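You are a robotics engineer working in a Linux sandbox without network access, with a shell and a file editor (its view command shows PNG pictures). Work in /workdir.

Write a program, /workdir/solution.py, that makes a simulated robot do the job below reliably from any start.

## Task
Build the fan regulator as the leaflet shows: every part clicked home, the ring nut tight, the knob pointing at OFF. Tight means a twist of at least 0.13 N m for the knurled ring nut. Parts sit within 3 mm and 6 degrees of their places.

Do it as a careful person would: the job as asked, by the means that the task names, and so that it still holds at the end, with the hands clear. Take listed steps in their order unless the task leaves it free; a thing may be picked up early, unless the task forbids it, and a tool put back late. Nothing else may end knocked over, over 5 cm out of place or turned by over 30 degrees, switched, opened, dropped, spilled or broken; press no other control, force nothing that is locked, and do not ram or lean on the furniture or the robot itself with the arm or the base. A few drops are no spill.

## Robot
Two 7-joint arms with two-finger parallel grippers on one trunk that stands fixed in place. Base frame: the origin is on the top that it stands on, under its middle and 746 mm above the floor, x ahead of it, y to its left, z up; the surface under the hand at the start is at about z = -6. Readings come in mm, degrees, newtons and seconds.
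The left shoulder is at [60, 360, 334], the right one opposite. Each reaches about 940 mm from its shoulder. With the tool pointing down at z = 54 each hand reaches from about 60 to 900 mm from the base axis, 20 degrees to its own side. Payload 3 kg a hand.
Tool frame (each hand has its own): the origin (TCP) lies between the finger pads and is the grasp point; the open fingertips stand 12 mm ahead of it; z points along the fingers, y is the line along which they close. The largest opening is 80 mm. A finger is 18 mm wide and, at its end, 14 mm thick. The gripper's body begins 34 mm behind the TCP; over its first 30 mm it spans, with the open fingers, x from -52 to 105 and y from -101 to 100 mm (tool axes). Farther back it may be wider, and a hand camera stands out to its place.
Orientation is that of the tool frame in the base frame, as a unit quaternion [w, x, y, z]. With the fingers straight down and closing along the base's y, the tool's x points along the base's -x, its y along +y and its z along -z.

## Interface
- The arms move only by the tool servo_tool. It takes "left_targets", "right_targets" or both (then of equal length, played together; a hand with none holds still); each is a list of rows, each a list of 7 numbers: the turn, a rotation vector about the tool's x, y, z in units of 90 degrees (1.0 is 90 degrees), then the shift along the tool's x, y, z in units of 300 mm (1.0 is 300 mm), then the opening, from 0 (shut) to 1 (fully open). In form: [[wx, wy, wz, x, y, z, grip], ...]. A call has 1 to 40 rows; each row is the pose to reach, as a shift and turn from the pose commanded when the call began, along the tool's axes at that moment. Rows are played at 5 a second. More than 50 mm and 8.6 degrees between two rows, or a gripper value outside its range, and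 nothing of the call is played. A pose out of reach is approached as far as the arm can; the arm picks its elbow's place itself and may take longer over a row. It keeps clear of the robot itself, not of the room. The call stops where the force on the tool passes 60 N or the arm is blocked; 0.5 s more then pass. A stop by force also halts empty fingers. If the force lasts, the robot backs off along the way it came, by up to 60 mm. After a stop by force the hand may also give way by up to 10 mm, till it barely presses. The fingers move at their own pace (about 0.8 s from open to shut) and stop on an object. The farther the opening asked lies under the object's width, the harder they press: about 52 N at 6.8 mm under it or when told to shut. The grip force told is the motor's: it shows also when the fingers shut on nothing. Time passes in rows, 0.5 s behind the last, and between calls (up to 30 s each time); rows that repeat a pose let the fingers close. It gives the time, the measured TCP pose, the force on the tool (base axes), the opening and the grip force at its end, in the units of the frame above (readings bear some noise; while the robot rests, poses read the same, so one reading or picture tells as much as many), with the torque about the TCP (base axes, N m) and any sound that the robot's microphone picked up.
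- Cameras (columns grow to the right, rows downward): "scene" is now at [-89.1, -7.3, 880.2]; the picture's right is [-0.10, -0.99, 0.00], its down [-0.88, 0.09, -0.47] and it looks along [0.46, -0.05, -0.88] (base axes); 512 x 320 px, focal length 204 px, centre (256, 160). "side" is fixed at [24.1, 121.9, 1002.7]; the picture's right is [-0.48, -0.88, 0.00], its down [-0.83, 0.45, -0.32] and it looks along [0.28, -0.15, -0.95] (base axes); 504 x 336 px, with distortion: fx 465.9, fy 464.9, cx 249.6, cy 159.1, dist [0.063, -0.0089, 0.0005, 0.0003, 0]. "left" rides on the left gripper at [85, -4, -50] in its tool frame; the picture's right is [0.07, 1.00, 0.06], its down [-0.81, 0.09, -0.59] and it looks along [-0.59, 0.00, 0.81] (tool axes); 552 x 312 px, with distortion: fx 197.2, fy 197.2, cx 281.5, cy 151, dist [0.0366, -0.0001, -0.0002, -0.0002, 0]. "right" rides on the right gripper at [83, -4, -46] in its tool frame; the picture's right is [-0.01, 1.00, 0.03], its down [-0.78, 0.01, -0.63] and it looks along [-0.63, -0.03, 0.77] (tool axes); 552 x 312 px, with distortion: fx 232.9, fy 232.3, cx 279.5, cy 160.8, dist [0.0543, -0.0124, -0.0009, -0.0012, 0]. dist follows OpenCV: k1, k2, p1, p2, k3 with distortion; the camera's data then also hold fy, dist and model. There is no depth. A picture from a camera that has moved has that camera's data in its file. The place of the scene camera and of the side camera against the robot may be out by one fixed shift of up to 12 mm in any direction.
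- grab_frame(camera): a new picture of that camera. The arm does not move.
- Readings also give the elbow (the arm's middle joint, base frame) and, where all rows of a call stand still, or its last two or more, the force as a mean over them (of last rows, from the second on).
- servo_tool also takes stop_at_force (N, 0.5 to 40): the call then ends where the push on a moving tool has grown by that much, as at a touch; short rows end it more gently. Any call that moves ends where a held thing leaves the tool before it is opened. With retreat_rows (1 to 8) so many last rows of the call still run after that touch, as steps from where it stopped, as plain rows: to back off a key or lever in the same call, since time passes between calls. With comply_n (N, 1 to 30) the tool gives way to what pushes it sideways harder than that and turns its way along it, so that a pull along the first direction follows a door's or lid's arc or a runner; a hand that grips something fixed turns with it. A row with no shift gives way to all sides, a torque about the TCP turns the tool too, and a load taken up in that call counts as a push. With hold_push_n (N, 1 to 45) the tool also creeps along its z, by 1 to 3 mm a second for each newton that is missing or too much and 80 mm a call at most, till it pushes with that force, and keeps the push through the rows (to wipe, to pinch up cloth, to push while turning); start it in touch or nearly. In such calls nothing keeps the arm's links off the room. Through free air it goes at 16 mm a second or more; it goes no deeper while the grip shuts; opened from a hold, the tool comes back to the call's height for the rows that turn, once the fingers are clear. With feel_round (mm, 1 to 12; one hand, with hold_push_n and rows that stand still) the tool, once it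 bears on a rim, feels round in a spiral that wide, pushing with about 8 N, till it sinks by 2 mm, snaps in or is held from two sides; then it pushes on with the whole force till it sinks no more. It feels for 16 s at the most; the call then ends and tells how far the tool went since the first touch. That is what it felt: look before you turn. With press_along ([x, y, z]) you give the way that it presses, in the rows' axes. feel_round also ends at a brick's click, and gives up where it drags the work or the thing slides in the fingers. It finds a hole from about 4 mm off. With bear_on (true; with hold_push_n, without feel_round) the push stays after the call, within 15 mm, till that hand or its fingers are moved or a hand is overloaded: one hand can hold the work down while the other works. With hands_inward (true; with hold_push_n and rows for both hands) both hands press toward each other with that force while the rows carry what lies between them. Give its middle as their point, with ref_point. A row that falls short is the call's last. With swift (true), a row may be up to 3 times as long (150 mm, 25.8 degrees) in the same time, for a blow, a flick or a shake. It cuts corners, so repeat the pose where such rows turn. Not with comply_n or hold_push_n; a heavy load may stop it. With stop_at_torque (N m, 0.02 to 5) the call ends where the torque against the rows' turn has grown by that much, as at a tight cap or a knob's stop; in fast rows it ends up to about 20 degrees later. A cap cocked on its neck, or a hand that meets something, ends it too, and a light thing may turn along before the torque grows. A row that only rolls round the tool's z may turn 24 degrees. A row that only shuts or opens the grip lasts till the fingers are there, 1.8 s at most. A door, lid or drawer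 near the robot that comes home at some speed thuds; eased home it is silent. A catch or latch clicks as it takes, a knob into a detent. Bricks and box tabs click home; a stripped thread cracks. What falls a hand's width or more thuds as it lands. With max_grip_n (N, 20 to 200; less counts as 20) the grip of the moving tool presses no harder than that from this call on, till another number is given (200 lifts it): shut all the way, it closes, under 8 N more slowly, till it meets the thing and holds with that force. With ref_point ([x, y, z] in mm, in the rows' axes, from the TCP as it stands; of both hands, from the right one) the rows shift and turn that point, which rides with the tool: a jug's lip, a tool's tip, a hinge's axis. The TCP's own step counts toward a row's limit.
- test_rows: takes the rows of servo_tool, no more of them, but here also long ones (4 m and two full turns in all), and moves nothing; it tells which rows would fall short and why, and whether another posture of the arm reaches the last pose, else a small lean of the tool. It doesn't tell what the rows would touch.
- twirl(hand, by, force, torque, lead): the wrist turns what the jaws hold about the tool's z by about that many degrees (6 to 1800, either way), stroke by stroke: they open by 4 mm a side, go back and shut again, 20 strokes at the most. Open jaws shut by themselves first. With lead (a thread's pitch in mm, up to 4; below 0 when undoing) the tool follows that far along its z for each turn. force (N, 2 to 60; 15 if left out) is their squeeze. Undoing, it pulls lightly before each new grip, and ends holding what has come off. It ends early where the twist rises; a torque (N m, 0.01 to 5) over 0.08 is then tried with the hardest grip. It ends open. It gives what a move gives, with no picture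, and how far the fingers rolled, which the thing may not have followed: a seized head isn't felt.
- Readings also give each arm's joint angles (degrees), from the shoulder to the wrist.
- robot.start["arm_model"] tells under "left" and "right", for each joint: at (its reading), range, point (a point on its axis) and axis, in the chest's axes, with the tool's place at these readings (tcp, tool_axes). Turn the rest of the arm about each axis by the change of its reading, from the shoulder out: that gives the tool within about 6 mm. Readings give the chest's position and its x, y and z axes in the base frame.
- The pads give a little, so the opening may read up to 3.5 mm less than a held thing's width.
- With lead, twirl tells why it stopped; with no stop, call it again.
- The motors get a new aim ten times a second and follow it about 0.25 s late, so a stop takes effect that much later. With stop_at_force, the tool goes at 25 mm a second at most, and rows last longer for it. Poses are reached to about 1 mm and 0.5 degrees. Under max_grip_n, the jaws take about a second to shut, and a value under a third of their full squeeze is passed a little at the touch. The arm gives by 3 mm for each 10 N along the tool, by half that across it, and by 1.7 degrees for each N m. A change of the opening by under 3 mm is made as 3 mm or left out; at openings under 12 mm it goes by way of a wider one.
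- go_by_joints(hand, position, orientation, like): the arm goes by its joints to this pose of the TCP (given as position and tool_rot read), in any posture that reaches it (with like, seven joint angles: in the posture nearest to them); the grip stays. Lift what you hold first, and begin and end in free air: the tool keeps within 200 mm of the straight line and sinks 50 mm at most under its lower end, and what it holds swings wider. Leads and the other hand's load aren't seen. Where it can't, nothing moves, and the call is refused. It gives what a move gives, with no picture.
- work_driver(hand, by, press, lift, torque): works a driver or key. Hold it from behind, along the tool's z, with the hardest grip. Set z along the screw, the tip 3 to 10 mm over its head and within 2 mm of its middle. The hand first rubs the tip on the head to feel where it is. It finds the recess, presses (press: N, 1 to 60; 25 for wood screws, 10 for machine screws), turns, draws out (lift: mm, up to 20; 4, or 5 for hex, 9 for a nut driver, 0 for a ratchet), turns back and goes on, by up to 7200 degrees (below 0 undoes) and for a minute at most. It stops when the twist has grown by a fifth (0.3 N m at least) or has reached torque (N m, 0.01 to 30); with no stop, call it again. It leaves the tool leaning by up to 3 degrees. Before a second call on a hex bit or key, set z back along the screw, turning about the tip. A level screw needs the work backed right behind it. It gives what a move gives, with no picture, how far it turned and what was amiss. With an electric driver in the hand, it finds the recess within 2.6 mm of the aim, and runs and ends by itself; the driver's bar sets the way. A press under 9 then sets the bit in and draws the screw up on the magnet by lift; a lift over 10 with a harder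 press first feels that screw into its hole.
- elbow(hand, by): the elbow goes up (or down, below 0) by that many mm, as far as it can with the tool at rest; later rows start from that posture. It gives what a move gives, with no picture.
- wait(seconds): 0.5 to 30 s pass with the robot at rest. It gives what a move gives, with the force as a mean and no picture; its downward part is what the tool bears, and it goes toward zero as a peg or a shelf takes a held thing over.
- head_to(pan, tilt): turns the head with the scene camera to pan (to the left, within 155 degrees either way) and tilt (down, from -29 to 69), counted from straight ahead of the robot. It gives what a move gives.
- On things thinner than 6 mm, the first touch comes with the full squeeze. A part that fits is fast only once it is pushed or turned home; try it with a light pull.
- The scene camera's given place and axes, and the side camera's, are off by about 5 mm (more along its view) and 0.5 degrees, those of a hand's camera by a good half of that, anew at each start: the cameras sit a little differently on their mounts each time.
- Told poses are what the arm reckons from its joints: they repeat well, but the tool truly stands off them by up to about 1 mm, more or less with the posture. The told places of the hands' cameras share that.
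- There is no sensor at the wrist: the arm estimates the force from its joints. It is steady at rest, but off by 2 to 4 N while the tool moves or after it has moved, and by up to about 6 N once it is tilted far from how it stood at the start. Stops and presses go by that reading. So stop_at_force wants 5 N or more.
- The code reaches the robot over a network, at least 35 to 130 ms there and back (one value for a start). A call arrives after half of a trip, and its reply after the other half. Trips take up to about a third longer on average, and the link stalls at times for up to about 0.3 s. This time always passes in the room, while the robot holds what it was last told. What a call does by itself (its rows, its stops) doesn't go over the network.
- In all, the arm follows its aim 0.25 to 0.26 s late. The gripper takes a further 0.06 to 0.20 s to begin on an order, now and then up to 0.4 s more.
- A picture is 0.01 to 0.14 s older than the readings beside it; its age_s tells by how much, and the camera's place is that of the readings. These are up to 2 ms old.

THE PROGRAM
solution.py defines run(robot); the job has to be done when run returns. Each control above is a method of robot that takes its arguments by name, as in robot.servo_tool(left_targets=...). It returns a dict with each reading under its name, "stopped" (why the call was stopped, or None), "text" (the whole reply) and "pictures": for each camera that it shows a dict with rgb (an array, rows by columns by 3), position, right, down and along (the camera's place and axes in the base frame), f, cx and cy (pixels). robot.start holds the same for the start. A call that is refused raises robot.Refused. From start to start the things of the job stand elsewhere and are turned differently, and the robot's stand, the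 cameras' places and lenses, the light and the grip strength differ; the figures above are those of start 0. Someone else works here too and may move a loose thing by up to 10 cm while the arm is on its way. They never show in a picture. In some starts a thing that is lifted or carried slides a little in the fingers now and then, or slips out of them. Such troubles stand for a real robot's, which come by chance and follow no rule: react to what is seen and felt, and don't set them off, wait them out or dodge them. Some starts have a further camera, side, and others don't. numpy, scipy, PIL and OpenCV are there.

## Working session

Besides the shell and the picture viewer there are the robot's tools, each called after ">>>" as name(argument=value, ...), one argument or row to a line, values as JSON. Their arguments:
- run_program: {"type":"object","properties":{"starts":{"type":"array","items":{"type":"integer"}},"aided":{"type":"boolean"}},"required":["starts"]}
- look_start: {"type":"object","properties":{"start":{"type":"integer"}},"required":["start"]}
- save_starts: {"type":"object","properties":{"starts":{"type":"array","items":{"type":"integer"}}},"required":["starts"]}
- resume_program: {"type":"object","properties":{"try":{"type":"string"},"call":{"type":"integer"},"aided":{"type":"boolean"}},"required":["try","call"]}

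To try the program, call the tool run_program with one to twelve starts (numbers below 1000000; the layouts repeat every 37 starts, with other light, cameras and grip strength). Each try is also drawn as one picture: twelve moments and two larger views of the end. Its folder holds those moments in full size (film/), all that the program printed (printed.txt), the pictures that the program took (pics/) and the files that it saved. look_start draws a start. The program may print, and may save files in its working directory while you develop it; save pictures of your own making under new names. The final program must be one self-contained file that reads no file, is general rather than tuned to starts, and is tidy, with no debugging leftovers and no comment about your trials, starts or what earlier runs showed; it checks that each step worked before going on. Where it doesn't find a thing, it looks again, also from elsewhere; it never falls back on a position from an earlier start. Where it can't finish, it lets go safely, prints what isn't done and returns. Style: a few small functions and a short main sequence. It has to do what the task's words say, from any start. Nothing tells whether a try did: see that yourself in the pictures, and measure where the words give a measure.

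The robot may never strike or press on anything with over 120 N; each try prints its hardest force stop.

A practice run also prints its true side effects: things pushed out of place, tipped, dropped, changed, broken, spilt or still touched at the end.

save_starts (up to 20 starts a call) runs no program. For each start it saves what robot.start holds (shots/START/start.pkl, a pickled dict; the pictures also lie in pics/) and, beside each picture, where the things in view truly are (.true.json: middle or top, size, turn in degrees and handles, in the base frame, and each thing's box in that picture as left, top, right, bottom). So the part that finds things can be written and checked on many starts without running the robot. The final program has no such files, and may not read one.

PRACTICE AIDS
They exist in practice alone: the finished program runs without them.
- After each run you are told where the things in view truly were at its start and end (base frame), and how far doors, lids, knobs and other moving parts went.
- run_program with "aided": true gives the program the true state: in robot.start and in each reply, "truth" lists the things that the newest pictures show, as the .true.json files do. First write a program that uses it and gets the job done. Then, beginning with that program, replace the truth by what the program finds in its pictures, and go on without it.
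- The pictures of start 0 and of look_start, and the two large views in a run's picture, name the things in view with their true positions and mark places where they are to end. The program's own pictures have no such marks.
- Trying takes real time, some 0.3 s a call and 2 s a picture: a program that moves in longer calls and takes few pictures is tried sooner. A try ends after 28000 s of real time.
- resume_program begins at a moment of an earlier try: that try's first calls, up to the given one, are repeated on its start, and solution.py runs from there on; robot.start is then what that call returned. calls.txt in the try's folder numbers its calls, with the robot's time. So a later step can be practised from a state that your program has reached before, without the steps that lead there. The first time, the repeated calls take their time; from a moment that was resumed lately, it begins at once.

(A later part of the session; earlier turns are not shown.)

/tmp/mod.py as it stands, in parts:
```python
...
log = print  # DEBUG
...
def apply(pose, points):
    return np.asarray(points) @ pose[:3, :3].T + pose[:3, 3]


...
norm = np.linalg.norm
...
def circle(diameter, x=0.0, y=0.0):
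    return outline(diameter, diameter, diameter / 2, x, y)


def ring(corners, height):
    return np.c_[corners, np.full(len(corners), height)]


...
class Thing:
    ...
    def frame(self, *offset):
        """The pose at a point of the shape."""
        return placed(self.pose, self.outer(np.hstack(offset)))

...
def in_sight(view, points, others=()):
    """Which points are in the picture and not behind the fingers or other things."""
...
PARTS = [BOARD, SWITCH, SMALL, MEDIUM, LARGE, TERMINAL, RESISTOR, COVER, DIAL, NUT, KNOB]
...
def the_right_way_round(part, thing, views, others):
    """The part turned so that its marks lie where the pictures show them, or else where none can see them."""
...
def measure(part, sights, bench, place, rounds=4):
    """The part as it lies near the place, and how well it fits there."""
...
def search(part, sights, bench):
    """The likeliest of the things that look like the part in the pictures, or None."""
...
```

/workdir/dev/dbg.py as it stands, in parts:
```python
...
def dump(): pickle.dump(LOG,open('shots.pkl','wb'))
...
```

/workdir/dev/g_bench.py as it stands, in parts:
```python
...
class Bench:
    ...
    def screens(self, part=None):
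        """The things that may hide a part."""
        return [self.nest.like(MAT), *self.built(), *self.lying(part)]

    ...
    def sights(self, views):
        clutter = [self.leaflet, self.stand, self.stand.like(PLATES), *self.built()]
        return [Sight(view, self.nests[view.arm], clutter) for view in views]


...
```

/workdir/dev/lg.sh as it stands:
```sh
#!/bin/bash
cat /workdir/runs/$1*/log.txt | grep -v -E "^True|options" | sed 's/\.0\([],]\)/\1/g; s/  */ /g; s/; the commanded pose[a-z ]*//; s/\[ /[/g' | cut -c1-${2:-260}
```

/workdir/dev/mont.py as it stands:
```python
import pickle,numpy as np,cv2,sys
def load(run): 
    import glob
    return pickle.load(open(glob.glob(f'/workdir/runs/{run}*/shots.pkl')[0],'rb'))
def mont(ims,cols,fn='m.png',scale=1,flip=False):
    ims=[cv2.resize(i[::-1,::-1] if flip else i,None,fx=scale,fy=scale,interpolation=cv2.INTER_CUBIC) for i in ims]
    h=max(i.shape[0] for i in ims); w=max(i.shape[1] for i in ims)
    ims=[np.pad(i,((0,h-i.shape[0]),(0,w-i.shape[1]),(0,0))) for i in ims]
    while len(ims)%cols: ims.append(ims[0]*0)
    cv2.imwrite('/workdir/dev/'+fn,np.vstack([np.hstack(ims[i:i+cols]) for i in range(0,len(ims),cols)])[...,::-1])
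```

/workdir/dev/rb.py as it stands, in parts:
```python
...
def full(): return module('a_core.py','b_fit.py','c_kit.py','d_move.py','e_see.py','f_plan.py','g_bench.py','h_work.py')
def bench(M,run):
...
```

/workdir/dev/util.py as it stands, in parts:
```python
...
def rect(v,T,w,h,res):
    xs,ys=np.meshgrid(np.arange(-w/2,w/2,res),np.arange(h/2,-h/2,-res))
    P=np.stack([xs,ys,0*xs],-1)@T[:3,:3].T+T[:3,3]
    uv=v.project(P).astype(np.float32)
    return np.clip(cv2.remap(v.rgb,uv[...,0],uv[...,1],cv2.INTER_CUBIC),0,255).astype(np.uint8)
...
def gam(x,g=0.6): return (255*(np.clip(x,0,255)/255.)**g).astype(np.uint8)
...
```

```bash
cd /workdir/dev; cat e_see.py; ./lg.sh 071_start2012 150 | sed -n '/^cover/,/^dial/p' | grep -vE " short |ELBOW"; ./lg.sh 071_start2013 150 | grep -E "stock ring" | head -8
```

```text
# ---------------------------------------------------------------- finding things by colour

def tones(view):
    """Per pixel: red against green, yellow against blue, and lightness, all as logarithms."""
    logs = np.log(cv2.GaussianBlur(view.rgb, (0, 0), 0.8) + 10)
    return logs @ np.array([[1, -1, 0], [0.5, 0.5, -1], [1 / 3] * 3], np.float32).T


def has_colour(tone, colour):
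    hue, spread, palest, deepest, darkest, lightest = colour
    depth = np.hypot(tone[..., 0], tone[..., 1])
    return ((abs(wrap(bearing(tone.T).T - hue)) <= spread) & (depth >= palest) & (depth < deepest)
            & (tone[..., 2] > darkest) & (tone[..., 2] < lightest))


def strangeness(tone, usual):
    """How many standard deviations each pixel is from most of the usual ones."""
    middle, spread = np.median(usual, 0), np.diag([0.03, 0.05, 0.3]) ** 2
    for _ in range(3):
        off = usual - middle
        off = off[np.sum(off @ inv(spread) * off, 1) < 9]
        spread = off.T @ off / (len(off) + 1) + np.diag([0.012, 0.018, 0.15]) ** 2
    return norm((tone - middle) @ np.linalg.cholesky(inv(spread)).astype(np.float32), axis=-1)


class Sight:
    """A view, with how much each pixel stands out from the mat or the table behind it."""

    def __init__(self, view, nest, clutter):
        self.view, self.tone, self.maps = view, tones(view), {}
        size, eye = view.rgb.shape[1::-1], view.camera[:3, 3]
        pixels = np.stack(np.meshgrid(*[np.arange(1, n, 3) for n in size]), -1)
        top, ground = (view.on_plane(pixels, nest.outer(depth * Z)[2]) for depth in (-0.2, -12))

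        def region(flags):
            return cv2.resize(flags.reshape(pixels.shape[:2]).astype(np.uint8), size)

        mat, slab = nest.like(MAT).distance(top) < 0, nest.like(MAT).hides(eye, ground, 0)
        busy = np.any([thing.hides(eye, ground, 3) for thing in clutter], 0)
        hand = np.any([finger.hides(eye, ground) for finger in fingers(view.tool, view.width)], 0)
        self.seen, self.standout = 1 - region(hand), 1 - 0.3 * region(busy).astype(np.float32)
        level = np.median(self.tone[::4, ::4, 2])
        for surface in (mat, slab & ~mat, ~slab):
            area = region(surface & ~busy & ~hand)
            usual = self.tone[area > 0]
            if len(usual) > 300:
                near = cv2.dilate(area, np.ones((7, 7))) > 0
                odd = strangeness(self.tone[near], usual[::len(usual) // 3000 + 1])
                self.standout[near] = np.clip((odd - 2.5) / 2, 0, self.standout[near])
        self.standout = cv2.dilate(cv2.erode(self.standout, np.ones((5, 5))), np.ones((3, 3)))
        self.tone[..., 2] -= level

    def evidence(self, colour, points):
        """From 1 where the picture shows a thing of this colour at a point to -1 where not; 0 where it can't tell."""
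        if colour not in self.maps:
            votes = (2 * has_colour(self.tone, colour) * self.standout - 1) * self.seen
            if colour is BRASS:
                votes[(votes < 0) & has_colour(self.tone, GLARE) & (self.standout > 0.9)] = 0
            self.maps[colour] = np.pad(votes[1:-1, 1:-1], 1).astype(np.float32)
        return sample(self.maps[colour], self.view.project(points))


CELL = 3.0
GROUND = np.stack(np.meshgrid(np.arange(30, 620, CELL), np.arange(-600, 680, CELL), [0]), -1)[:, :, 0]


def coolness(views, points):
    """How much bluer than wood the points look in the views; zero where they aren't seen."""
    total, count = 0, 0.1
    for view in views:
        seen = in_sight(view, points.reshape(-1, 3)).reshape(points.shape[:-1])
        total, count = total + seen * sample(0.3 - tones(view)[..., :2].sum(-1), view.project(points)), count + seen
    return total / count


def find_mat(views):
    """The mat, as the bluest rectangle of its size in the views, and how well its edges fit."""
    ground, options = cv2.blur(coolness(views, GROUND), (11, 11)), []
    for yaw in range(-120, -59, 2):
        corners = apply(turn(yaw * Z), 0.96 * MAT.corners[0][:4])[:, :2] / CELL + 125
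        rectangle = cv2.fillConvexPoly(np.zeros((251, 251)), np.round(corners).astype(np.int32), 1)
        score = cv2.filter2D(ground, -1, rectangle, borderType=cv2.BORDER_CONSTANT)
        options.append((score.max(), shift(GROUND.reshape(-1, 3)[score.argmax()]) @ turn(yaw * Z)))
    return fit(Thing(MAT, best(options), 0.96), views, [20, 20, 20, 0, 0, 3, 0.05], (16, 8, 4, 4, 3))


def find_leaflet(views, nest):
    """The leaflet, as the sheet that leans behind the mat, and how well its edges fit."""
    guesses = [Thing(LEAFLET, nest.frame(x, 162, -7) @ turn(LEAFLET_LEAN * X)) for x in range(-160, 161, 4)]
    feet = np.array([guess.outer(np.mgrid[-210:211:4, 8:40:4, :1].T.reshape(-1, 3)) for guess in guesses])
    return fit(guesses[coolness(views, feet).sum(1).argmax()], views, [10, 10, 0, 0, 0, 4], (12, 6, 3, 2))


def likely_places(part, sights, bench):
    """Scores and places of the patches that have the part's colour and size."""
    places = GROUND + (cv2.dilate(bench.floor(GROUND), np.ones((3, 3)))[..., None] + 0.8 * part.size.min()) * Z
    votes = np.array([sight.evidence(part.colours[0], places) for sight in sights])
    shown = np.maximum(votes, 0).sum(0) / (np.sum(votes != 0, 0) + 0.3)
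    radius = np.sqrt(np.prod(np.sort(part.size)[1:]) / np.pi) / CELL
    score = cv2.GaussianBlur(shown, (0, 0), 0.6 * radius) - cv2.GaussianBlur(shown, (0, 0), 1.5 * radius)
    peaks = (score == cv2.dilate(score, np.ones((9, 9)))) & (score > 0.12)
    return zip(score[peaks], places[peaks])


CUBE = np.vstack([np.roll([[side, a, b] for a in np.linspace(-5, 5, 6) / 6 for b in np.linspace(-5, 5, 6) / 6], k, 1)
                  for side in (1, -1) for k in range(3)])


def patches(part):
    """For each coloured solid of the part: its colour, points over its surface, and their areas as vectors."""
    for colour, corners, (normals, offsets) in zip(part.colours, part.shape.corners, part.shape.hulls):
        middle, half = corners.mean(0), np.ptp(corners, axis=0) / 2
        planes = normals / (offsets - normals @ middle)[:, None]
        depths = CUBE * half @ planes.T
        reach = 1 / depths.max(1, keepdims=True)
        yield colour, middle + CUBE * half * reach, planes[depths.argmax(1)] * reach ** 3 * half.prod() / 9


def covered(part, sights, bench, turns, places):
    """Rests the part at these turns and places; tells the areas of its colour that it then covers, less all others."""
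    def outer(points):
        return places[:, None] + (points - part.middle) * bench.nest.scale @ turns.transpose(0, 2, 1)

    edges = part.shape.edges[:, :3]
    rim = outer(np.vstack([*part.shape.corners, edges[::len(edges) // (50 if part.small else 150)]]))
    places[:, 2] += (bench.floor(rim) - rim[..., 2]).max(1)
    total = 0
    for (colour, points, areas), sight in itertools.product(patches(part), sights):
        facing = np.maximum((unit(sight.view.camera[:3, 3] - places)[:, None] @ turns)[:, 0] @ areas.T, 0)
        total += np.sum(facing * sight.evidence(colour, outer(points)), 1)
    return total


def likely_poses(part, sights, bench, place, flat, random):
    """Different poses near the place that match the part's colour best, lying flat or leaning anyhow."""
    tips = [0, 90 * X, 90 * Y][:(2 if part.round else 3) if part.small else 1]
    turns = np.array([(turn(yaw * Z) @ turn(tip + (not flat) * random.normal(0, 25 if part.small else 5, 3)))[:3, :3]
                      for tip in tips for yaw in range(0, 360, 40)])
    seeds, places = np.arange(len(turns)), np.tile(place, (len(turns), 1))
    for stride in 0.75 ** np.arange(10):
        steps = stride * random.normal(size=(len(seeds), 9, 6)) * (np.arange(9) > 0)[:, None]
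        spins = Rotation.from_rotvec(steps[..., 3:].reshape(-1, 3) * [not flat, not flat, 1] * 0.3).as_matrix()
        turns = spins @ np.repeat(turns, 9, 0)
        places = (places[:, None] + steps[..., :3] * (3 + part.size.max() / 8)).reshape(-1, 3)
        scores = covered(part, sights, bench, turns, places)
        winners = 9 * seeds + scores.reshape(-1, 9).argmax(1)
        turns, places, scores = turns[winners], places[winners], scores[winners]
    things = []
    for seed in np.argsort(-scores):
        pose = shift(places[seed])
        pose[:3, :3] = turns[seed]
        thing = Thing(part.shape, pose @ shift(-part.middle * bench.nest.scale), bench.nest.scale)
        if scores[seed] > 0.75 * scores.max() and all(other.distance(thing.corners()).max() > 2 for other in things):
            thing.score = scores[seed]  # DEBUG
            things.append(thing)
    return things[:4]


MARK = np.array(list(itertools.product([1], np.linspace(-1, 1, 9), np.linspace(-1, 1, 15))))


def the_right_way_round(part, thing, views, others):
    """The part turned so that its marks lie where the pictures show them, or else where none can see them."""
    if not len(part.marks):
        return thing
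    poses, score = thing.pose @ np.diag([thing.scale] * 3 + [1]) @ part.turns, 0
    for mark, view in itertools.product(part.marks, views):
        points = (MARK @ mark) @ poses[:, :3, :3].transpose(0, 2, 1) + poses[:, None, :3, 3]
        middles, normals = points.mean(1), unit(poses[:, :3, :3] @ np.cross(*mark[1:]))
        facing = np.sum(unit(view.camera[:3, 3] - middles) * normals, 1) * in_sight(view, middles, others)
        colours = sample(view.rgb, view.project(points)) + 10
        plain = np.median(colours, 1, keepdims=True)
        contrast = np.average(norm(colours - plain, axis=2) / norm(plain, axis=2), 1, np.exp(-4 * MARK[:, 1] ** 2))
        score += np.clip(facing - 0.2, 0, 0.4) * (contrast - 0.1)
    the_right_way_round.debug = score  # DEBUG
    pose = poses[score.argmax()]
    pose[:3, :3] /= thing.scale
    return thing.at(pose)


def levelled(part, thing):
    """The part lying flat on its nearest face, and how far it had to tip for that."""
    axes = thing.pose[:3, 2 if part.round else 0:3].T
    tip, middle = swing(best((axis[2], axis) for axis in [*axes, *-axes]), Z), thing.outer(part.middle)
    return thing.at(shift(middle) @ turn(tip) @ shift(-middle) @ thing.pose), norm(tip)


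def refined(part, thing, views, others):
    """The part fitted to its edges from a near guess, and how well it fits; lying flat counts for a little."""
    for reaches in ((4, 3, 2), (2, 2)):
        thing = the_right_way_round(part, thing, views, others)
        thing, quality = fit(thing, views, [3, 3, 1, 8, 8, 10], reaches, others)
    flat, tip = levelled(part, thing)
    flat, flat_quality = fit(flat, views, [2, 2, 1, 0, 0, 5], (3, 2, 1.5), others) if tip < 12 else (None, -1)
    return (flat, flat_quality) if flat_quality > quality - (0.15 if tip < 6.5 else 0.06) else (thing, quality - 0.06)


def measure(part, sights, bench, place, rounds=4):
    """The part as it lies near the place, and how well it fits there."""
    sights = [sight for sight in sights if in_sight(sight.view, np.array([place]))[0]]
    views, random, options = [sight.view for sight in sights], np.random.default_rng(0), [(None, 0)]
    seat = bench.seated(part)
    for count in range(rounds * bool(sights)):
        guesses = likely_poses(part, sights, bench, place, count == 0, random)
        if count == 0 and norm((place - seat.position)[:2]) < 20:
            guesses += [seat.at(seat.frame(height * Z)) for height in (1, 5, 9)]
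        options += [refined(part, guess, views, bench.screens(part)) for guess in guesses]
        if max(quality for _, quality in options) > 0.75 - 0.1 * count:
            break
    measure.debug = options  # DEBUG
    return max(options, key=lambda option: option[1])


def agreement(part, thing, sights, others=()):
    """From 1 where the pictures show the part's colour all over it to -1 where they show none of it."""
    _, points, _ = next(patches(part))
    points = thing.outer(0.8 * points + 0.2 * part.middle)
    votes = [sight.evidence(part.colours[0], points) * in_sight(sight.view, points, others) for sight in sights]
    return np.sum(votes) / max(np.count_nonzero(votes), len(points) / 2)


def plausibility(part, place, bench):
    """One for a place on or beside the mat; less far from it, over another thing, or where a close look failed."""
    beyond = bench.nest.like(MAT).distance(place) - 75
    others = bench.lying(part) + ([] if part in bench.handled else bench.built())
    over = any(thing.hides(place + 99 * Z, np.array([place - 99 * Z]))[0] for thing in others)
    doubts = sum(doubted is part and norm(place - there) < 20 for doubted, there in bench.doubts)
    return np.exp(-max(beyond, 0) / 50) * 0.3 ** over * 0.5 ** doubts


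def search(part, sights, bench):
    """The likeliest of the things that look like the part in the pictures, or None."""
    places = [(score * plausibility(part, place, bench), place) for score, place in likely_places(part, sights, bench)]
    options = [(0.02, None)]
    for _, place in sorted(places, key=lambda pair: -pair[0])[:4]:
        thing, quality = measure(part, sights, bench, place, rounds=2)
        if thing:
            on_edge = part is NUT and abs(thing.pose[2, 2]) < 0.7
            options.append((quality * (agreement(part, thing, sights, bench.screens(part)) + 0.2)
                            * plausibility(part, thing.outer(part.middle), bench) * 0.4 ** on_edge, thing))
    search.debug = options  # DEBUG
    return best(options)
cover t1107 call 679
 locate ['r107', 'r109'] q0.73 a0.80 @[317.3 -71. 21.1] tilt 0
 picked right tilt 0->-0 cost -7.9 FINAL w 56.6/56.5 t1130 call 692
 load 110 q0.84/0.84 [-0.08 -0.07 0.18] [-0.1 -0.2 -0.2] @[333. 74.6 94.8] tilt 0
 host 1 q0.78/0.37 [-0.5 -0.6] [0.2]
 touch [0.4 0.1 0.7] [1.2 -1.7 -1.5] 111 @[332.7 74.4 29.4] tilt 0
 press 41.6/5 41.5/10 40.7/17 snap
 inspect 112 q0.76/0.76 [-1.6 0.1 -0.3] [-0.2 -0.1 -0. ] snap @[331.1 74.5 29. ] tilt 0
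 host 3 q0.74/0.74 [-1.6 0. ] [-0.1]
 FITTED seated
dial plate t1163 call 716
 stock ring nut [0.03, 0.05] @[192.3 -489.3 4.1] tilt 129
 stock ring nut [0.33, 0.06, 0.05, 0.03] @[356.2 -278.9 17.9] tilt 0
 stock ring nut [0.06, 0.16, 0.08, 0.02] @[366.2 -282.4 16.6] tilt 0
 stock ring nut [0.09, 0.07, 0.04] @[451.3 213.2 11.8] tilt 102
 stock ring nut [0.07, 0.08, 0.02] @[355. -271.8 17.5] tilt 0
 stock ring nut [0.08, 0.06, 0.04, 0.02] @[425.6 225.1 12.8] tilt 113
 stock ring nut [0.07, 0.05, 0.03, 0] @[414.5 226. 13.8] tilt 74
 stock ring nut [0.05, 0.06, 0.07, 0.01] @[354.6 -263.6 17.6] tilt 180
```

```bash
cd /workdir/dev; export OMP_NUM_THREADS=1; python - <<'E'
from util import *
A=load('071_start2012'); B=load('071_start2013')
ims=[gam(A[i]['pic']['rgb'],0.75) for i in (107,108,109,112,113,114)]+[gam(B[i]['pic']['rgb'],0.75) for i in (0,1,2)]
mont(ims,3,flip=True,scale=1)
E
./lg.sh 071_start2013 150 | sed -n '/^ring/,$p' | grep -E "locate|picked|stock ring" | head -14;  ./lg.sh 071_start2015 150 | grep -E "stock ring"; ./lg.sh 071_start2015 150 | sed -n '/^ring/,/^knob/p' | grep -E "locate"
```

```text
 locate ['r123', 'r125'] q0.35 a0.74 @[193.4 -492.8 2.3] tilt 92
 stock ring nut [0.33, 0.06, 0.05, 0.03] @[356.2 -278.9 17.9] tilt 0
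 locate ['l137', 'l139'] q0.17 a1.00 @[361.6 -284.7 20.3] tilt 0
 stock ring nut [0.06, 0.16, 0.08, 0.02] @[366.2 -282.4 16.6] tilt 0
 locate ['l151', 'l153'] q0.17 a0.91 @[362.7 -280.1 18.8] tilt 0
 stock ring nut [0.09, 0.07, 0.04] @[451.3 213.2 11.8] tilt 102
 locate ['r165', 'r167'] q0.31 a0.64 @[443.8 213.2 15.9] tilt 68
 picked left tilt 15->50 cost -3.1 w 33.4/22.0 t1436 call 926
 locate ['l168', 'l170'] q0.23 a-0.96 @[350.3 -16.5 57.9] tilt 0
 stock ring nut [0.07, 0.08, 0.02] @[355. -271.8 17.5] tilt 0
 locate ['l179', 'l181'] q0.17 a1.00 @[360.4 -276.8 19.4] tilt 0
 locate ['l182', 'l184'] q0.17 a-0.73 @[349.3 -9. 56.8] tilt 17
 stock ring nut [0.08, 0.06, 0.04, 0.02] @[425.6 225.1 12.8] tilt 113
 locate ['r193', 'r195'] q0.37 a0.66 @[423.6 224.1 14.2] tilt 67
 stock ring nut [0.13, 0.02, 0.13, 0.02] @[184. 140.5 4.1] tilt 73
 stock ring nut [0.13, 0.07, 0.07, 0.02] @[339.6 409.7 13.4] tilt 58
 stock ring nut [0.17, 0.08, 0.1, 0.08] @[424. -91.1 18.5] tilt 27
 stock ring nut [0.07, 0.1, 0.03] @[423.3 -84.2 17. ] tilt 159
 stock ring nut [0.07, 0.04, 0.07, 0.04] @[291.5 -178. 4.1] tilt 55
 locate ['l134', 'l136'] q0.36 a0.76 @[340.2 408.9 13.1] tilt 100
 locate ['r148', 'r150'] q0.17 a0.77 @[425.8 -93.3 16.3] tilt 20
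 locate ['l162', 'l164'] q0.14 a1.00 @[429.9 -88.6 18.7] tilt 0
 locate ['r176', 'r178'] q0.48 a0.83 @[291.1 -178.4 3.4] tilt 56
 locate ['r179', 'r181'] q0.89 a0.94 @[352.1 16.8 7.6] tilt 0
```

View /workdir/dev/m.png

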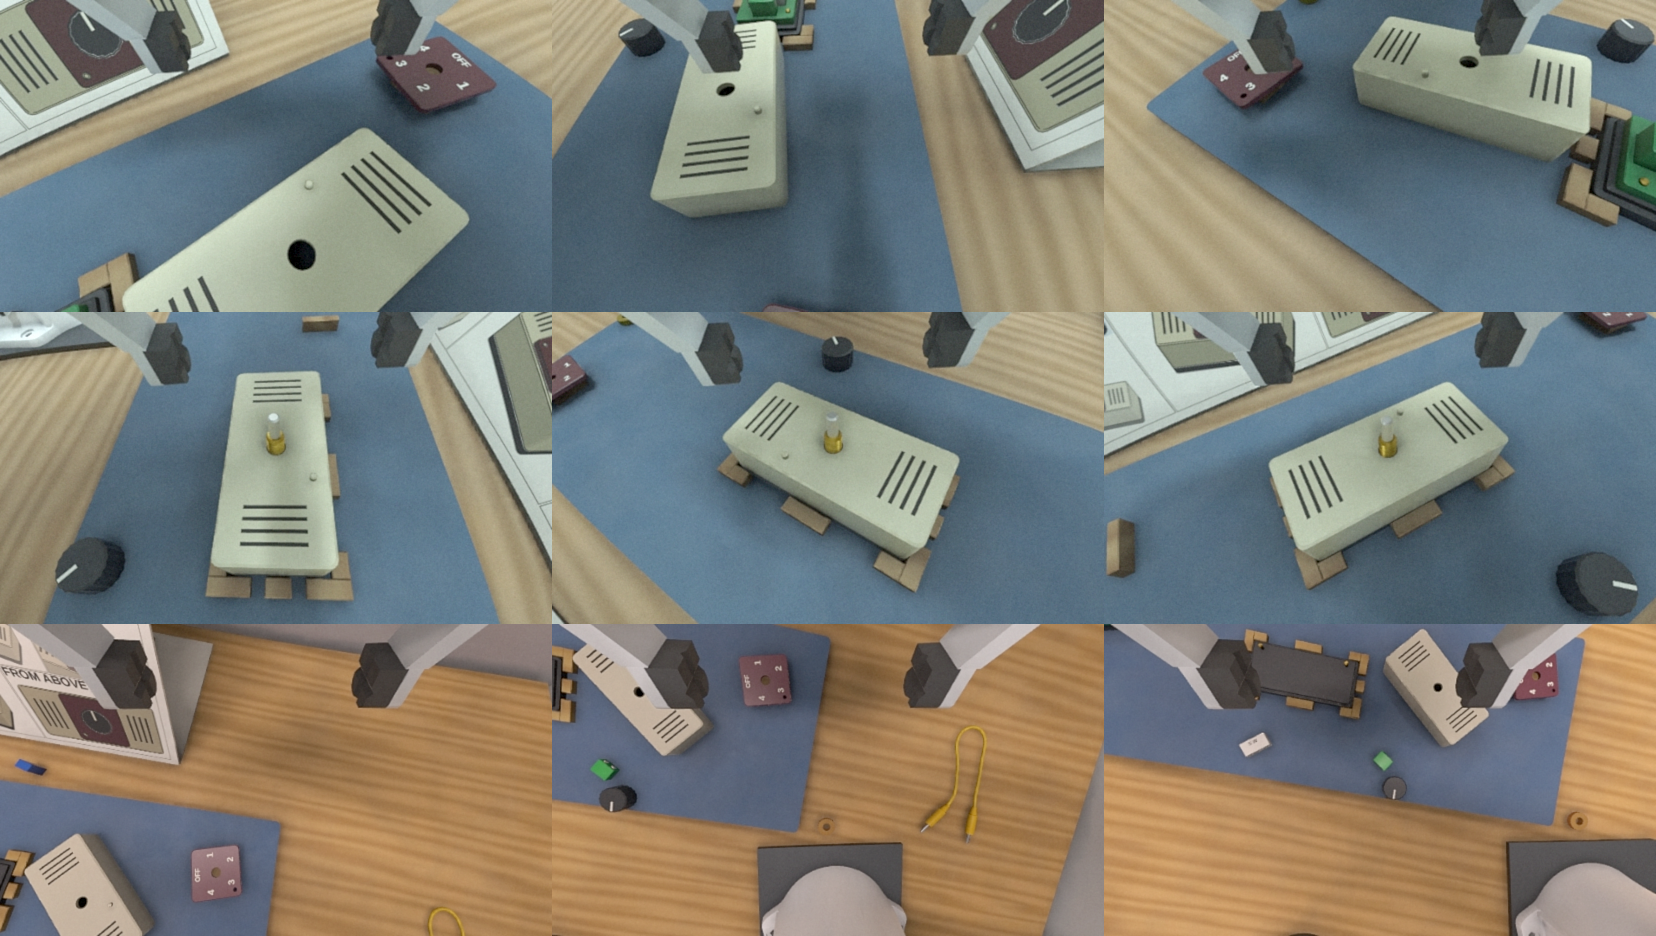

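```bash
cd /workdir/dev; sed -n '/^class Thing/,$p' b_fit.py; cat util.py | head -20; nproc; free -g | head -2; ls /workdir/runs/*/shots.pkl | wc -l
```

```text
class Thing:
    """A shape at a pose and a scale."""

    def __init__(self, shape, pose, scale=1.0):
        self.shape, self.pose, self.scale = shape, pose, scale

    def at(self, pose):
        return Thing(self.shape, pose, self.scale)

    def like(self, shape):
        return Thing(shape, self.pose, self.scale)

    @property
    def position(self):
        return self.pose[:3, 3]

    def outer(self, points):
        return apply(self.pose, np.multiply(points, self.scale))

    def inner(self, points):
        return apply(inv(self.pose), points) / self.scale

    def frame(self, *offset):
        """The pose at a point of the shape."""
        return placed(self.pose, self.outer(np.hstack(offset)))

    def corners(self):
        return self.outer(np.vstack(self.shape.corners))

    def distance(self, points):
        return self.shape.distance(self.inner(points)) * self.scale

    def hides(self, eye, points, margin=1.0):
        return self.shape.hides(self.inner(eye), self.inner(points), margin)


FINGER = Shape([(outline(18, 14, y=7), -6, 12), (outline(20, 13, y=14), -16, -6),
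                (outline(21, 18, y=18), -36, -16)], spacing=3)


def fingers(tool, width):
    return [Thing(FINGER, tool @ turn(flip * Z) @ shift(width / 2 * Y)) for flip in (0, 180)]


# ---------------------------------------------------------------- fitting shapes to pictures

def sample(image, pixels):
    flat = np.asarray(pixels, np.float32).reshape(-1, pixels.shape[-2], 2)
    values = cv2.remap(image, flat, None, cv2.INTER_LINEAR, borderMode=cv2.BORDER_REPLICATE)
    return values.reshape(pixels.shape[:-1] + image.shape[2:])


def in_sight(view, points, others=()):
    """Which points are in the picture and not behind the fingers or other things."""
    pixels = view.project(points)
    seen = np.all((pixels > 4) & (pixels < np.array(view.rgb.shape[1::-1]) - 5), 1)
    for thing in [*fingers(view.tool, view.width), *others]:
        seen[seen] = ~thing.hides(view.camera[:3, 3], points[seen])
    return seen


def edge_normals(view, thing, edges):
    """Where the edge samples fall in the picture, and the directions across them there."""
    pixels = view.project(thing.outer(edges[:, :3]))
    along = unit(view.project(thing.outer(edges[:, :3] + 0.5 * edges[:, 3:6])) - pixels)
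    return pixels, along[:, ::-1] * [1, -1]


def contrast_of(step):
    """The size of a step in colour, a change of hue counting for more than one of brightness."""
    return norm(step - 0.5 * step.mean(-1, keepdims=True), axis=-1)


def slid(view, pixels, normals, reach):
    """The edge samples shifted and enlarged together, within reach, to lie best on the picture's edges."""
    spread = pixels - pixels.mean(0)
    ways = np.stack([0 * pixels + [1, 0], 0 * pixels + [0, 1], spread / max(abs(spread).max(), 8 * reach)], -1)
    amounts = np.array(list(itertools.product(np.linspace(-reach, reach, 11), repeat=3)))
    some = slice(None, None, len(pixels) // 200 + 1)
    places, across = pixels[some] + np.moveaxis(ways[some] @ amounts.T, -1, 0), normals[some] * max(reach / 7, 1)
    step = sample(view.rgb, places + across) - sample(view.rgb, places - across)
    return pixels + ways @ amounts[np.argmax(np.sqrt(contrast_of(step)).sum(1))]


def match_edges(view, thing, reach, others):
    """For each edge sample in sight: its point, the picture's edge within reach of it, its normal and contrast."""
    edges, _ = thing.shape.seen_edges(thing.inner(view.camera[:3, 3]))
    edges = edges[in_sight(view, thing.outer(edges[:, :3]), others)]
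    pixels, normals = edge_normals(view, thing, edges)
    if not len(edges):
        return edges[:, :3], pixels, normals, np.zeros(0)
    if reach > 4:
        pixels, reach = slid(view, pixels, normals, reach), 2.5
    offsets = np.arange(-reach - 1.25, reach + 1.26, 0.25)
    lines = pixels[:, None] + offsets[:, None] * normals[:, None]
    beside = (normals[:, ::-1] * [1, -1])[:, None]
    profile = sum(sample(view.rgb, lines + k * beside) for k in (-1, 0, 1)) / 3
    contrast, offsets = cv2.GaussianBlur(contrast_of(profile[:, 6:] - profile[:, :-6]), (5, 1), 1.2), offsets[3:-3]
    before, middle, after = contrast[:, :-2], contrast[:, 1:-1], contrast[:, 2:]
    peaks = np.where((middle >= before) & (middle > after), middle, 0)
    peak = np.arange(len(edges)), np.argmax(peaks * np.exp(-(offsets[1:-1] / reach) ** 2), 1)
    fine = (after[peak] - before[peak]) / np.maximum(2 * middle[peak] - before[peak] - after[peak], 1e-3)
    offset = offsets[1:-1][peak[1]] + 0.125 * np.clip(fine, -1, 1)
    return edges[:, :3], pixels + offset[:, None] * normals, normals, peaks[peak]


def nudged(pose, change):
    """The pose shifted and turned about its own origin, both along the outer axes."""
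    return placed(turn(change[3:6]) @ pose, pose[:3, 3] + change[:3])


def fit(thing, views, slack, reaches=(4, 3, 2, 1.5, 1.5), others=()):
    """Moves a thing onto its edges in the views; gives it and the share of its edges that were found.

    The slack tells how far each of these may be off: position (3), turn (3), and optionally
    scale (1) and the camera's position (3) and turn (3) on the hand, which is then corrected.
    """
    slack = np.r_[slack, np.zeros(13 - len(slack))]
    arm, mount, state = views[0].arm, views[0].arm.mount, np.zeros(13)

    def changed(state):
        change = state * slack
        arm.mount = nudged(mount, change[7:])
        return Thing(thing.shape, nudged(thing.pose, change), thing.scale + change[6])

    def misses(state):
        moved = changed(state)
        return np.concatenate([np.sum((view.project(moved.outer(points)) - found) * normals, 1)
                               for view, (points, found, normals, _) in zip(views, matches)])

    for reach in reaches:
        moved = changed(state)
        matches = [match_edges(view, moved, reach, others) for view in views]
        trust = np.clip(np.concatenate([match[3] for match in matches]) / 12, 0, 1) ** 2
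        miss = misses(state)
        slopes = np.stack([(misses(state + 0.01 * axis) - miss) / 0.01 if free else 0 * miss
                           for axis, free in zip(np.eye(13), slack)], 1)
        step = np.zeros(13)
        for _ in range(6):
            weighted = slopes.T * trust / (1 + ((miss + slopes @ step) / (0.3 * reach)) ** 2)
            step = -np.linalg.solve(weighted @ slopes + np.eye(13), weighted @ miss + state)
        state = state + step
    found = np.sqrt(trust) * np.exp(-(misses(state) / 0.8) ** 2)
    fit.debug = misses(state), trust, matches  # DEBUG
    return changed(state), found.sum() / max(len(found), 20)

import pickle,glob,types,numpy as np,cv2
np.set_printoptions(suppress=True,linewidth=200,precision=2)
from mont import mont,load
class A:
    def __init__(s,**k): s.__dict__.update(k)
def views_of(S,View,told=True):
    arms={}
    out=[]
    for s in S:
        a=arms.setdefault(s['side'],A(side=s['side'],mount=s['told'],told_mount=s['told'],width=80))
        if not told: a.mount=s['mount']
        a.width=s['width']; v=View(s['pic'],s['tool'],a); v.tag=s['tag']; v.truth=s.get('truth'); out.append(v)
    return out,arms
def rect(v,T,w,h,res):
    xs,ys=np.meshgrid(np.arange(-w/2,w/2,res),np.arange(h/2,-h/2,-res))
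    P=np.stack([xs,ys,0*xs],-1)@T[:3,:3].T+T[:3,3]
    uv=v.project(P).astype(np.float32)
    return np.clip(cv2.remap(v.rgb,uv[...,0],uv[...,1],cv2.INTER_CUBIC),0,255).astype(np.uint8)
def grid(im,w,h,res,step=10):
    im=im.copy()
2
               total        used        free      shared  buff/cache   available
Mem:               3           0           3           0           0           3
188
```

```bash
cd /workdir/dev; export OMP_NUM_THREADS=1; cat > cases.py <<'E'
import glob,re,numpy as np
RUNS=[d.split('/')[-1] for p in ('051','055','056','060','066','067','071','072','073') for d in sorted(glob.glob('/workdir/runs/%s_*'%p)) if glob.glob(d+'/shots.pkl')]
def locates(run):
    """part, first view, last view, q, a, position, tilt, good (a sound grip followed)"""
    out=[]; part=None
    for l in open(f'/workdir/runs/{run}/log.txt'):
        m=re.match(r'([a-z ]+) t\d+ call',l)
        if m and not l.startswith(' '): part=m.group(1)
        if l.startswith(' locate'):
            ids=[int(x) for x in re.findall(r"'[lr](\d+)'",l)]; m=re.search(r'q([\d.-]+) a([\d.-]+) @\[([^\]]*)\] tilt (\d+)',l)
            if m and ids: out.append(dict(run=run,part=part,ids=list(range(ids[0],ids[-1]+1)),q=float(m[1]),a=float(m[2]),p=np.array(m[3].split(),float),tilt=int(m[4]),good=None))
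        if l.startswith(' picked') and out:
            w,w0=map(float,re.search(r'w ([\d.]+)/([\d.]+)',l).groups()); out[-1]['good']=-4.5<w-w0<2; out[-1]['final']='FINAL' in l
    return out
E
cat > k4.py <<'E'
from rb import *
from cases import *
import itertools
M=full(); M.log=lambda *a:None
out=[]
for run in RUNS[int(sys.argv[1])::2]:
    V,survey,B=bench(M,run); B.fitted=M.PARTS[:7]
    for c in locates(run):
        if c['part']=='cover' and c['good'] and c['final']:
            views=[V[i] for i in c['ids']]; B.active=views[0].arm
            th,q=M.measure(M.COVER,B.sights(views),B,c['p'])
            pats=[]
            for v in views:
                for s in (1,-1):
                    T=th.frame(-20*s,-20*s,31); pats.append((rect(v,T,20,20,0.5),bool(M.in_sight(v,T[None,:3,3],B.screens(M.COVER))[0]),bool(M.in_sight(v,M.apply(T,M.ring(M.circle(14),0)),B.screens(M.COVER)).all())))
            out.append((run,q,M.the_right_way_round(M.COVER,th,views,B.screens(M.COVER)) and M.the_right_way_round.debug,pats))
pickle.dump(out,open('/tmp/cover%s.pkl'%sys.argv[1],'wb'))
E
(timeout 570 python k4.py 0 & timeout 570 python k4.py 1; wait) 2>&1 | tail -5; ls /tmp/rb_* | wc -l; ls /tmp/cover*
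```

```text
125
/tmp/cover0.pkl
/tmp/cover1.pkl
```

```bash
cd /workdir/dev; cat > k5.py <<'E'
from util import *
C=pickle.load(open('/tmp/cover0.pkl','rb'))+pickle.load(open('/tmp/cover1.pkl','rb'))
C.sort(key=lambda c:(c[0]!='071_start2012',c[2][0]-c[2][1]))
print(len(C)); 
for c in C[:8]: print(c[0],round(c[1],2),c[2].round(3)*100,[int(p[1])+int(p[2]) for p in c[3]])
print(np.percentile([c[2][0]-c[2][1] for c in C],[0,10,50,100]))
rows=[np.hstack([np.pad(cv2.resize(p[0],None,fx=2,fy=2),((1,1),(1,1),(0,0))) for p in (c[3]+c[3])[:6]]) for c in C[:16]]
im=np.hstack([np.vstack(rows[:8]),np.zeros((82*8,20,3),np.uint8),np.vstack(rows[8:])]); cv2.imwrite('m.png',im[...,::-1])
E
python k5.py
```

```text
78
071_start2012 0.71 [3.2 0. ] [2, 0, 2, 0, 2, 0]
051_start1001 0.82 [ 0.8 -6.8] [2, 2, 2, 2, 2, 2]
066_start1037 0.79 [-1.6 -9.7] [2, 2, 2, 2, 2, 2]
067_start1037 0.84 [ -3.1 -11.3] [2, 2, 2, 2, 2, 2]
051_start1015 0.76 [-0.4 -8.7] [2, 2, 2, 2, 2, 2]
055_start1027 0.86 [ -1.5 -10. ] [2, 2, 2, 2, 2, 2]
060_start1037 0.78 [ -2.3 -10.8] [2, 2, 2, 2, 2, 2]
056_start1034 0.75 [-0.9 -9.6] [2, 2, 2, 2, 2, 2]
[0.03 0.09 0.12 0.16]
```

View /workdir/dev/m.png

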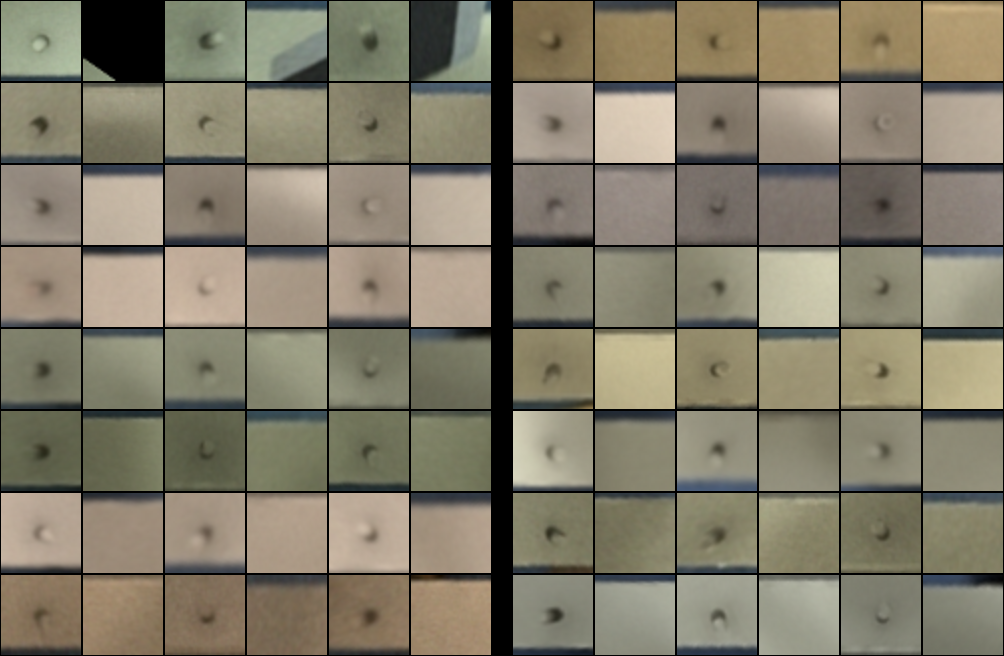

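```bash
cd /workdir/dev; cat > k6.py <<'E'
from cases import *
import pickle,collections
T={}
for run in RUNS:
    L=locates(run); txt=open(f'/workdir/runs/{run}/log.txt').read()
    for part in ['circuit board','rotary switch','small capacitor','medium capacitor','large capacitor','terminal block','ceramic resistor','cover','dial plate','ring nut','knob']:
        g=[c for c in L if c['part']==part and c['good']]
        p=np.array([183,-350,-3.]) if (run,part)==('071_start2013','ring nut') else g[0]['p'] if g else None
        if p is None: continue
        m=re.search(r' stock %s \[([^\]]*)\] (?:@\[([^\]]*)\]|none)'%part,txt)
        sc=sorted(map(float,m[1].split(',')),reverse=True) if m[1] else [0]; s=np.array(m[2].split(),float) if m[2] else np.zeros(3)
        T[run,part]=dict(p=p,stock=s,sc=sc,q=g[0]['q'] if g else 0,a=g[0]['a'] if g else 0,tilt=g[0]['tilt'] if g else 0,ids=g[0]['ids'] if g else [])
pickle.dump(T,open('/tmp/T.pkl','wb'))
for part in sorted({k[1] for k in T}):
    R=[(k[0],v) for k,v in T.items() if k[1]==part]
    print(part,'best score pct',np.percentile([v['sc'][0] for _,v in R],[0,5,20,50]).round(2),'close q',np.percentile([v['q'] for _,v in R],[0,5,20,50]).round(2),'a',np.percentile([v['a'] for _,v in R],[0,5,20,50]).round(2))
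    for r,v in R:
        d=np.linalg.norm(v['p']-v['stock'])
        if d>20 or v['sc'][0]<0.15: print('    ',r,'d %.0f'%d,v['sc'][:3],v['p'].round(),'q',v['q'],'a',v['a'],'tilt',v['tilt'])
E
python k6.py
```

```text
ceramic resistor best score pct [0.52 0.69 0.81 0.88] close q [0.58 0.64 0.71 0.78] a [0.25 0.66 0.77 0.85]
     051_start1013 d 30 [1.01, 0.29, 0.27] [235.  83.   9.] q 0.85 a 0.77 tilt 90
circuit board best score pct [0.43 0.48 0.64 0.75] close q [0.51 0.73 0.78 0.83] a [0.67 0.81 0.85 0.88]
cover best score pct [0.4  0.73 0.78 0.88] close q [0.58 0.67 0.74 0.78] a [0.63 0.67 0.73 0.81]
     067_start2000 d 93 [0.9, 0.05, 0.02] [259. -67.  24.] q 0.83 a 0.82 tilt 0
     071_start2012 d 64 [0.98, 0.08, 0.01] [317. -71.  21.] q 0.73 a 0.8 tilt 0
dial plate best score pct [0.02 0.49 0.67 0.76] close q [0.55 0.6  0.66 0.69] a [0.63 0.66 0.73 0.81]
     051_start1014 d 1 [0.14] [ 358. -283.   18.] q 0.73 a 0.79 tilt 0
     071_start2012 d 18 [0.02] [ 363. -207.   18.] q 0.7 a 0.79 tilt 0
knob best score pct [0.24 0.31 0.52 0.72] close q [0.36 0.4  0.49 0.55] a [0.44 0.66 0.71 0.92]
large capacitor best score pct [0.6  0.7  0.78 0.89] close q [0.65 0.73 0.79 0.82] a [-0.05  0.59  0.68  0.75]
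     055_start1023 d 65 [0.94, 0.2, 0.04] [303. 314.  10.] q 0.83 a 0.79 tilt 90
     066_start1048 d 98 [0.89, 0.28, 0.08] [345. 180.   9.] q 0.79 a 0.8 tilt 90
     067_start1039 d 456 [0.69, 0.24, 0.05] [269. -89.  12.] q 0.84 a 0.66 tilt 90
medium capacitor best score pct [0.17 0.42 0.53 0.7 ] close q [0.66 0.7  0.75 0.8 ] a [0.32 0.54 0.63 0.76]
     055_start1023 d 225 [0.58] [253.  87.   9.] q 0.79 a 0.66 tilt 90
ring nut best score pct [0.04 0.22 0.81 0.93] close q [0.   0.51 0.68 0.77] a [0.   0.73 0.93 0.96]
     051_start1014 d 45 [0.95, 0.05, 0.03] [ 227. -362.   -3.] q 0.72 a 0.97 tilt 0
     055_start1016 d 634 [0.04, 0.03] [ 292. -176.    4.] q 0.5 a 0.46 tilt 51
     066_start1044 d 29 [0.67, 0.1, 0.04] [ 101. -222.   -4.] q 0.69 a 0.97 tilt 0
     067_start2002 d 67 [0.84, 0.08, 0.05] [ 186. -388.   -4.] q 0.68 a 0.97 tilt 0
     071_start2006 d 46 [0.67, 0.09, 0.04] [ 108. -205.   -6.] q 0.65 a 0.98 tilt 0
     071_start2012 d 157 [0.11, 0.1, 0.04] [ 251. -243.    8.] q 0.93 a 0.97 tilt 0
     071_start2013 d 140 [0.05, 0.03] [ 183. -350.   -3.] q 0 a 0 tilt 0
     071_start2015 d 336 [0.13, 0.13, 0.02] [ 291. -178.    3.] q 0.48 a 0.83 tilt 56
rotary switch best score pct [0.49 0.56 0.64 0.74] close q [0.4  0.47 0.52 0.57] a [0.72 0.8  0.88 0.94]
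     055_start1024 d 43 [0.78, 0.23, 0.02] [312. 235.  23.] q 0.49 a 0.8 tilt 90
     060_start1033 d 43 [0.59] [279. 106.  22.] q 0.59 a 0.8 tilt 90
small capacitor best score pct [0.61 0.77 0.82 0.9 ] close q [0.67 0.7  0.77 0.81] a [0.74 0.8  0.85 0.9 ]
     051_start1001 d 447 [0.86, -0.0] [ 242. -107.   11.] q 0.83 a 0.81 tilt 90
     056_start1029 d 73 [1.03, 0.02, 0.01] [405. 148.  10.] q 0.72 a 0.97 tilt 90
     056_start1032 d 80 [0.9, 0.05, 0.04] [332. 142.   9.] q 0.69 a 0.95 tilt 90
     060_start6 d 57 [1.05, 0.03, -0.03] [320. 311.   9.] q 0.83 a 1.0 tilt 90
     066_start1038 d 383 [0.89] [241. -31.  11.] q 0.86 a 0.85 tilt 90
     071_start2010 d 56 [0.94, 0.06, 0.02] [ 218. -151.    7.] q 0.83 a 0.96 tilt 90
terminal block best score pct [0.57 0.7  0.82 0.9 ] close q [0.54 0.59 0.65 0.7 ] a [0.31 0.78 0.95 0.98]
     051_start1012 d 80 [0.95, 0.14, 0.03] [ 423. -319.    2.] q 0.69 a 0.99 tilt 90
     055_start1025 d 351 [0.94, 0.14, 0.12] [318. 107.  14.] q 0.71 a 1.0 tilt 90
     066_start1040 d 81 [0.72, 0.16, 0.13] [252. 152.  10.] q 0.69 a 0.99 tilt 90
     066_start6 d 90 [0.72, 0.17, 0.07] [149. 257.  -2.] q 0.76 a 0.31 tilt 90
```

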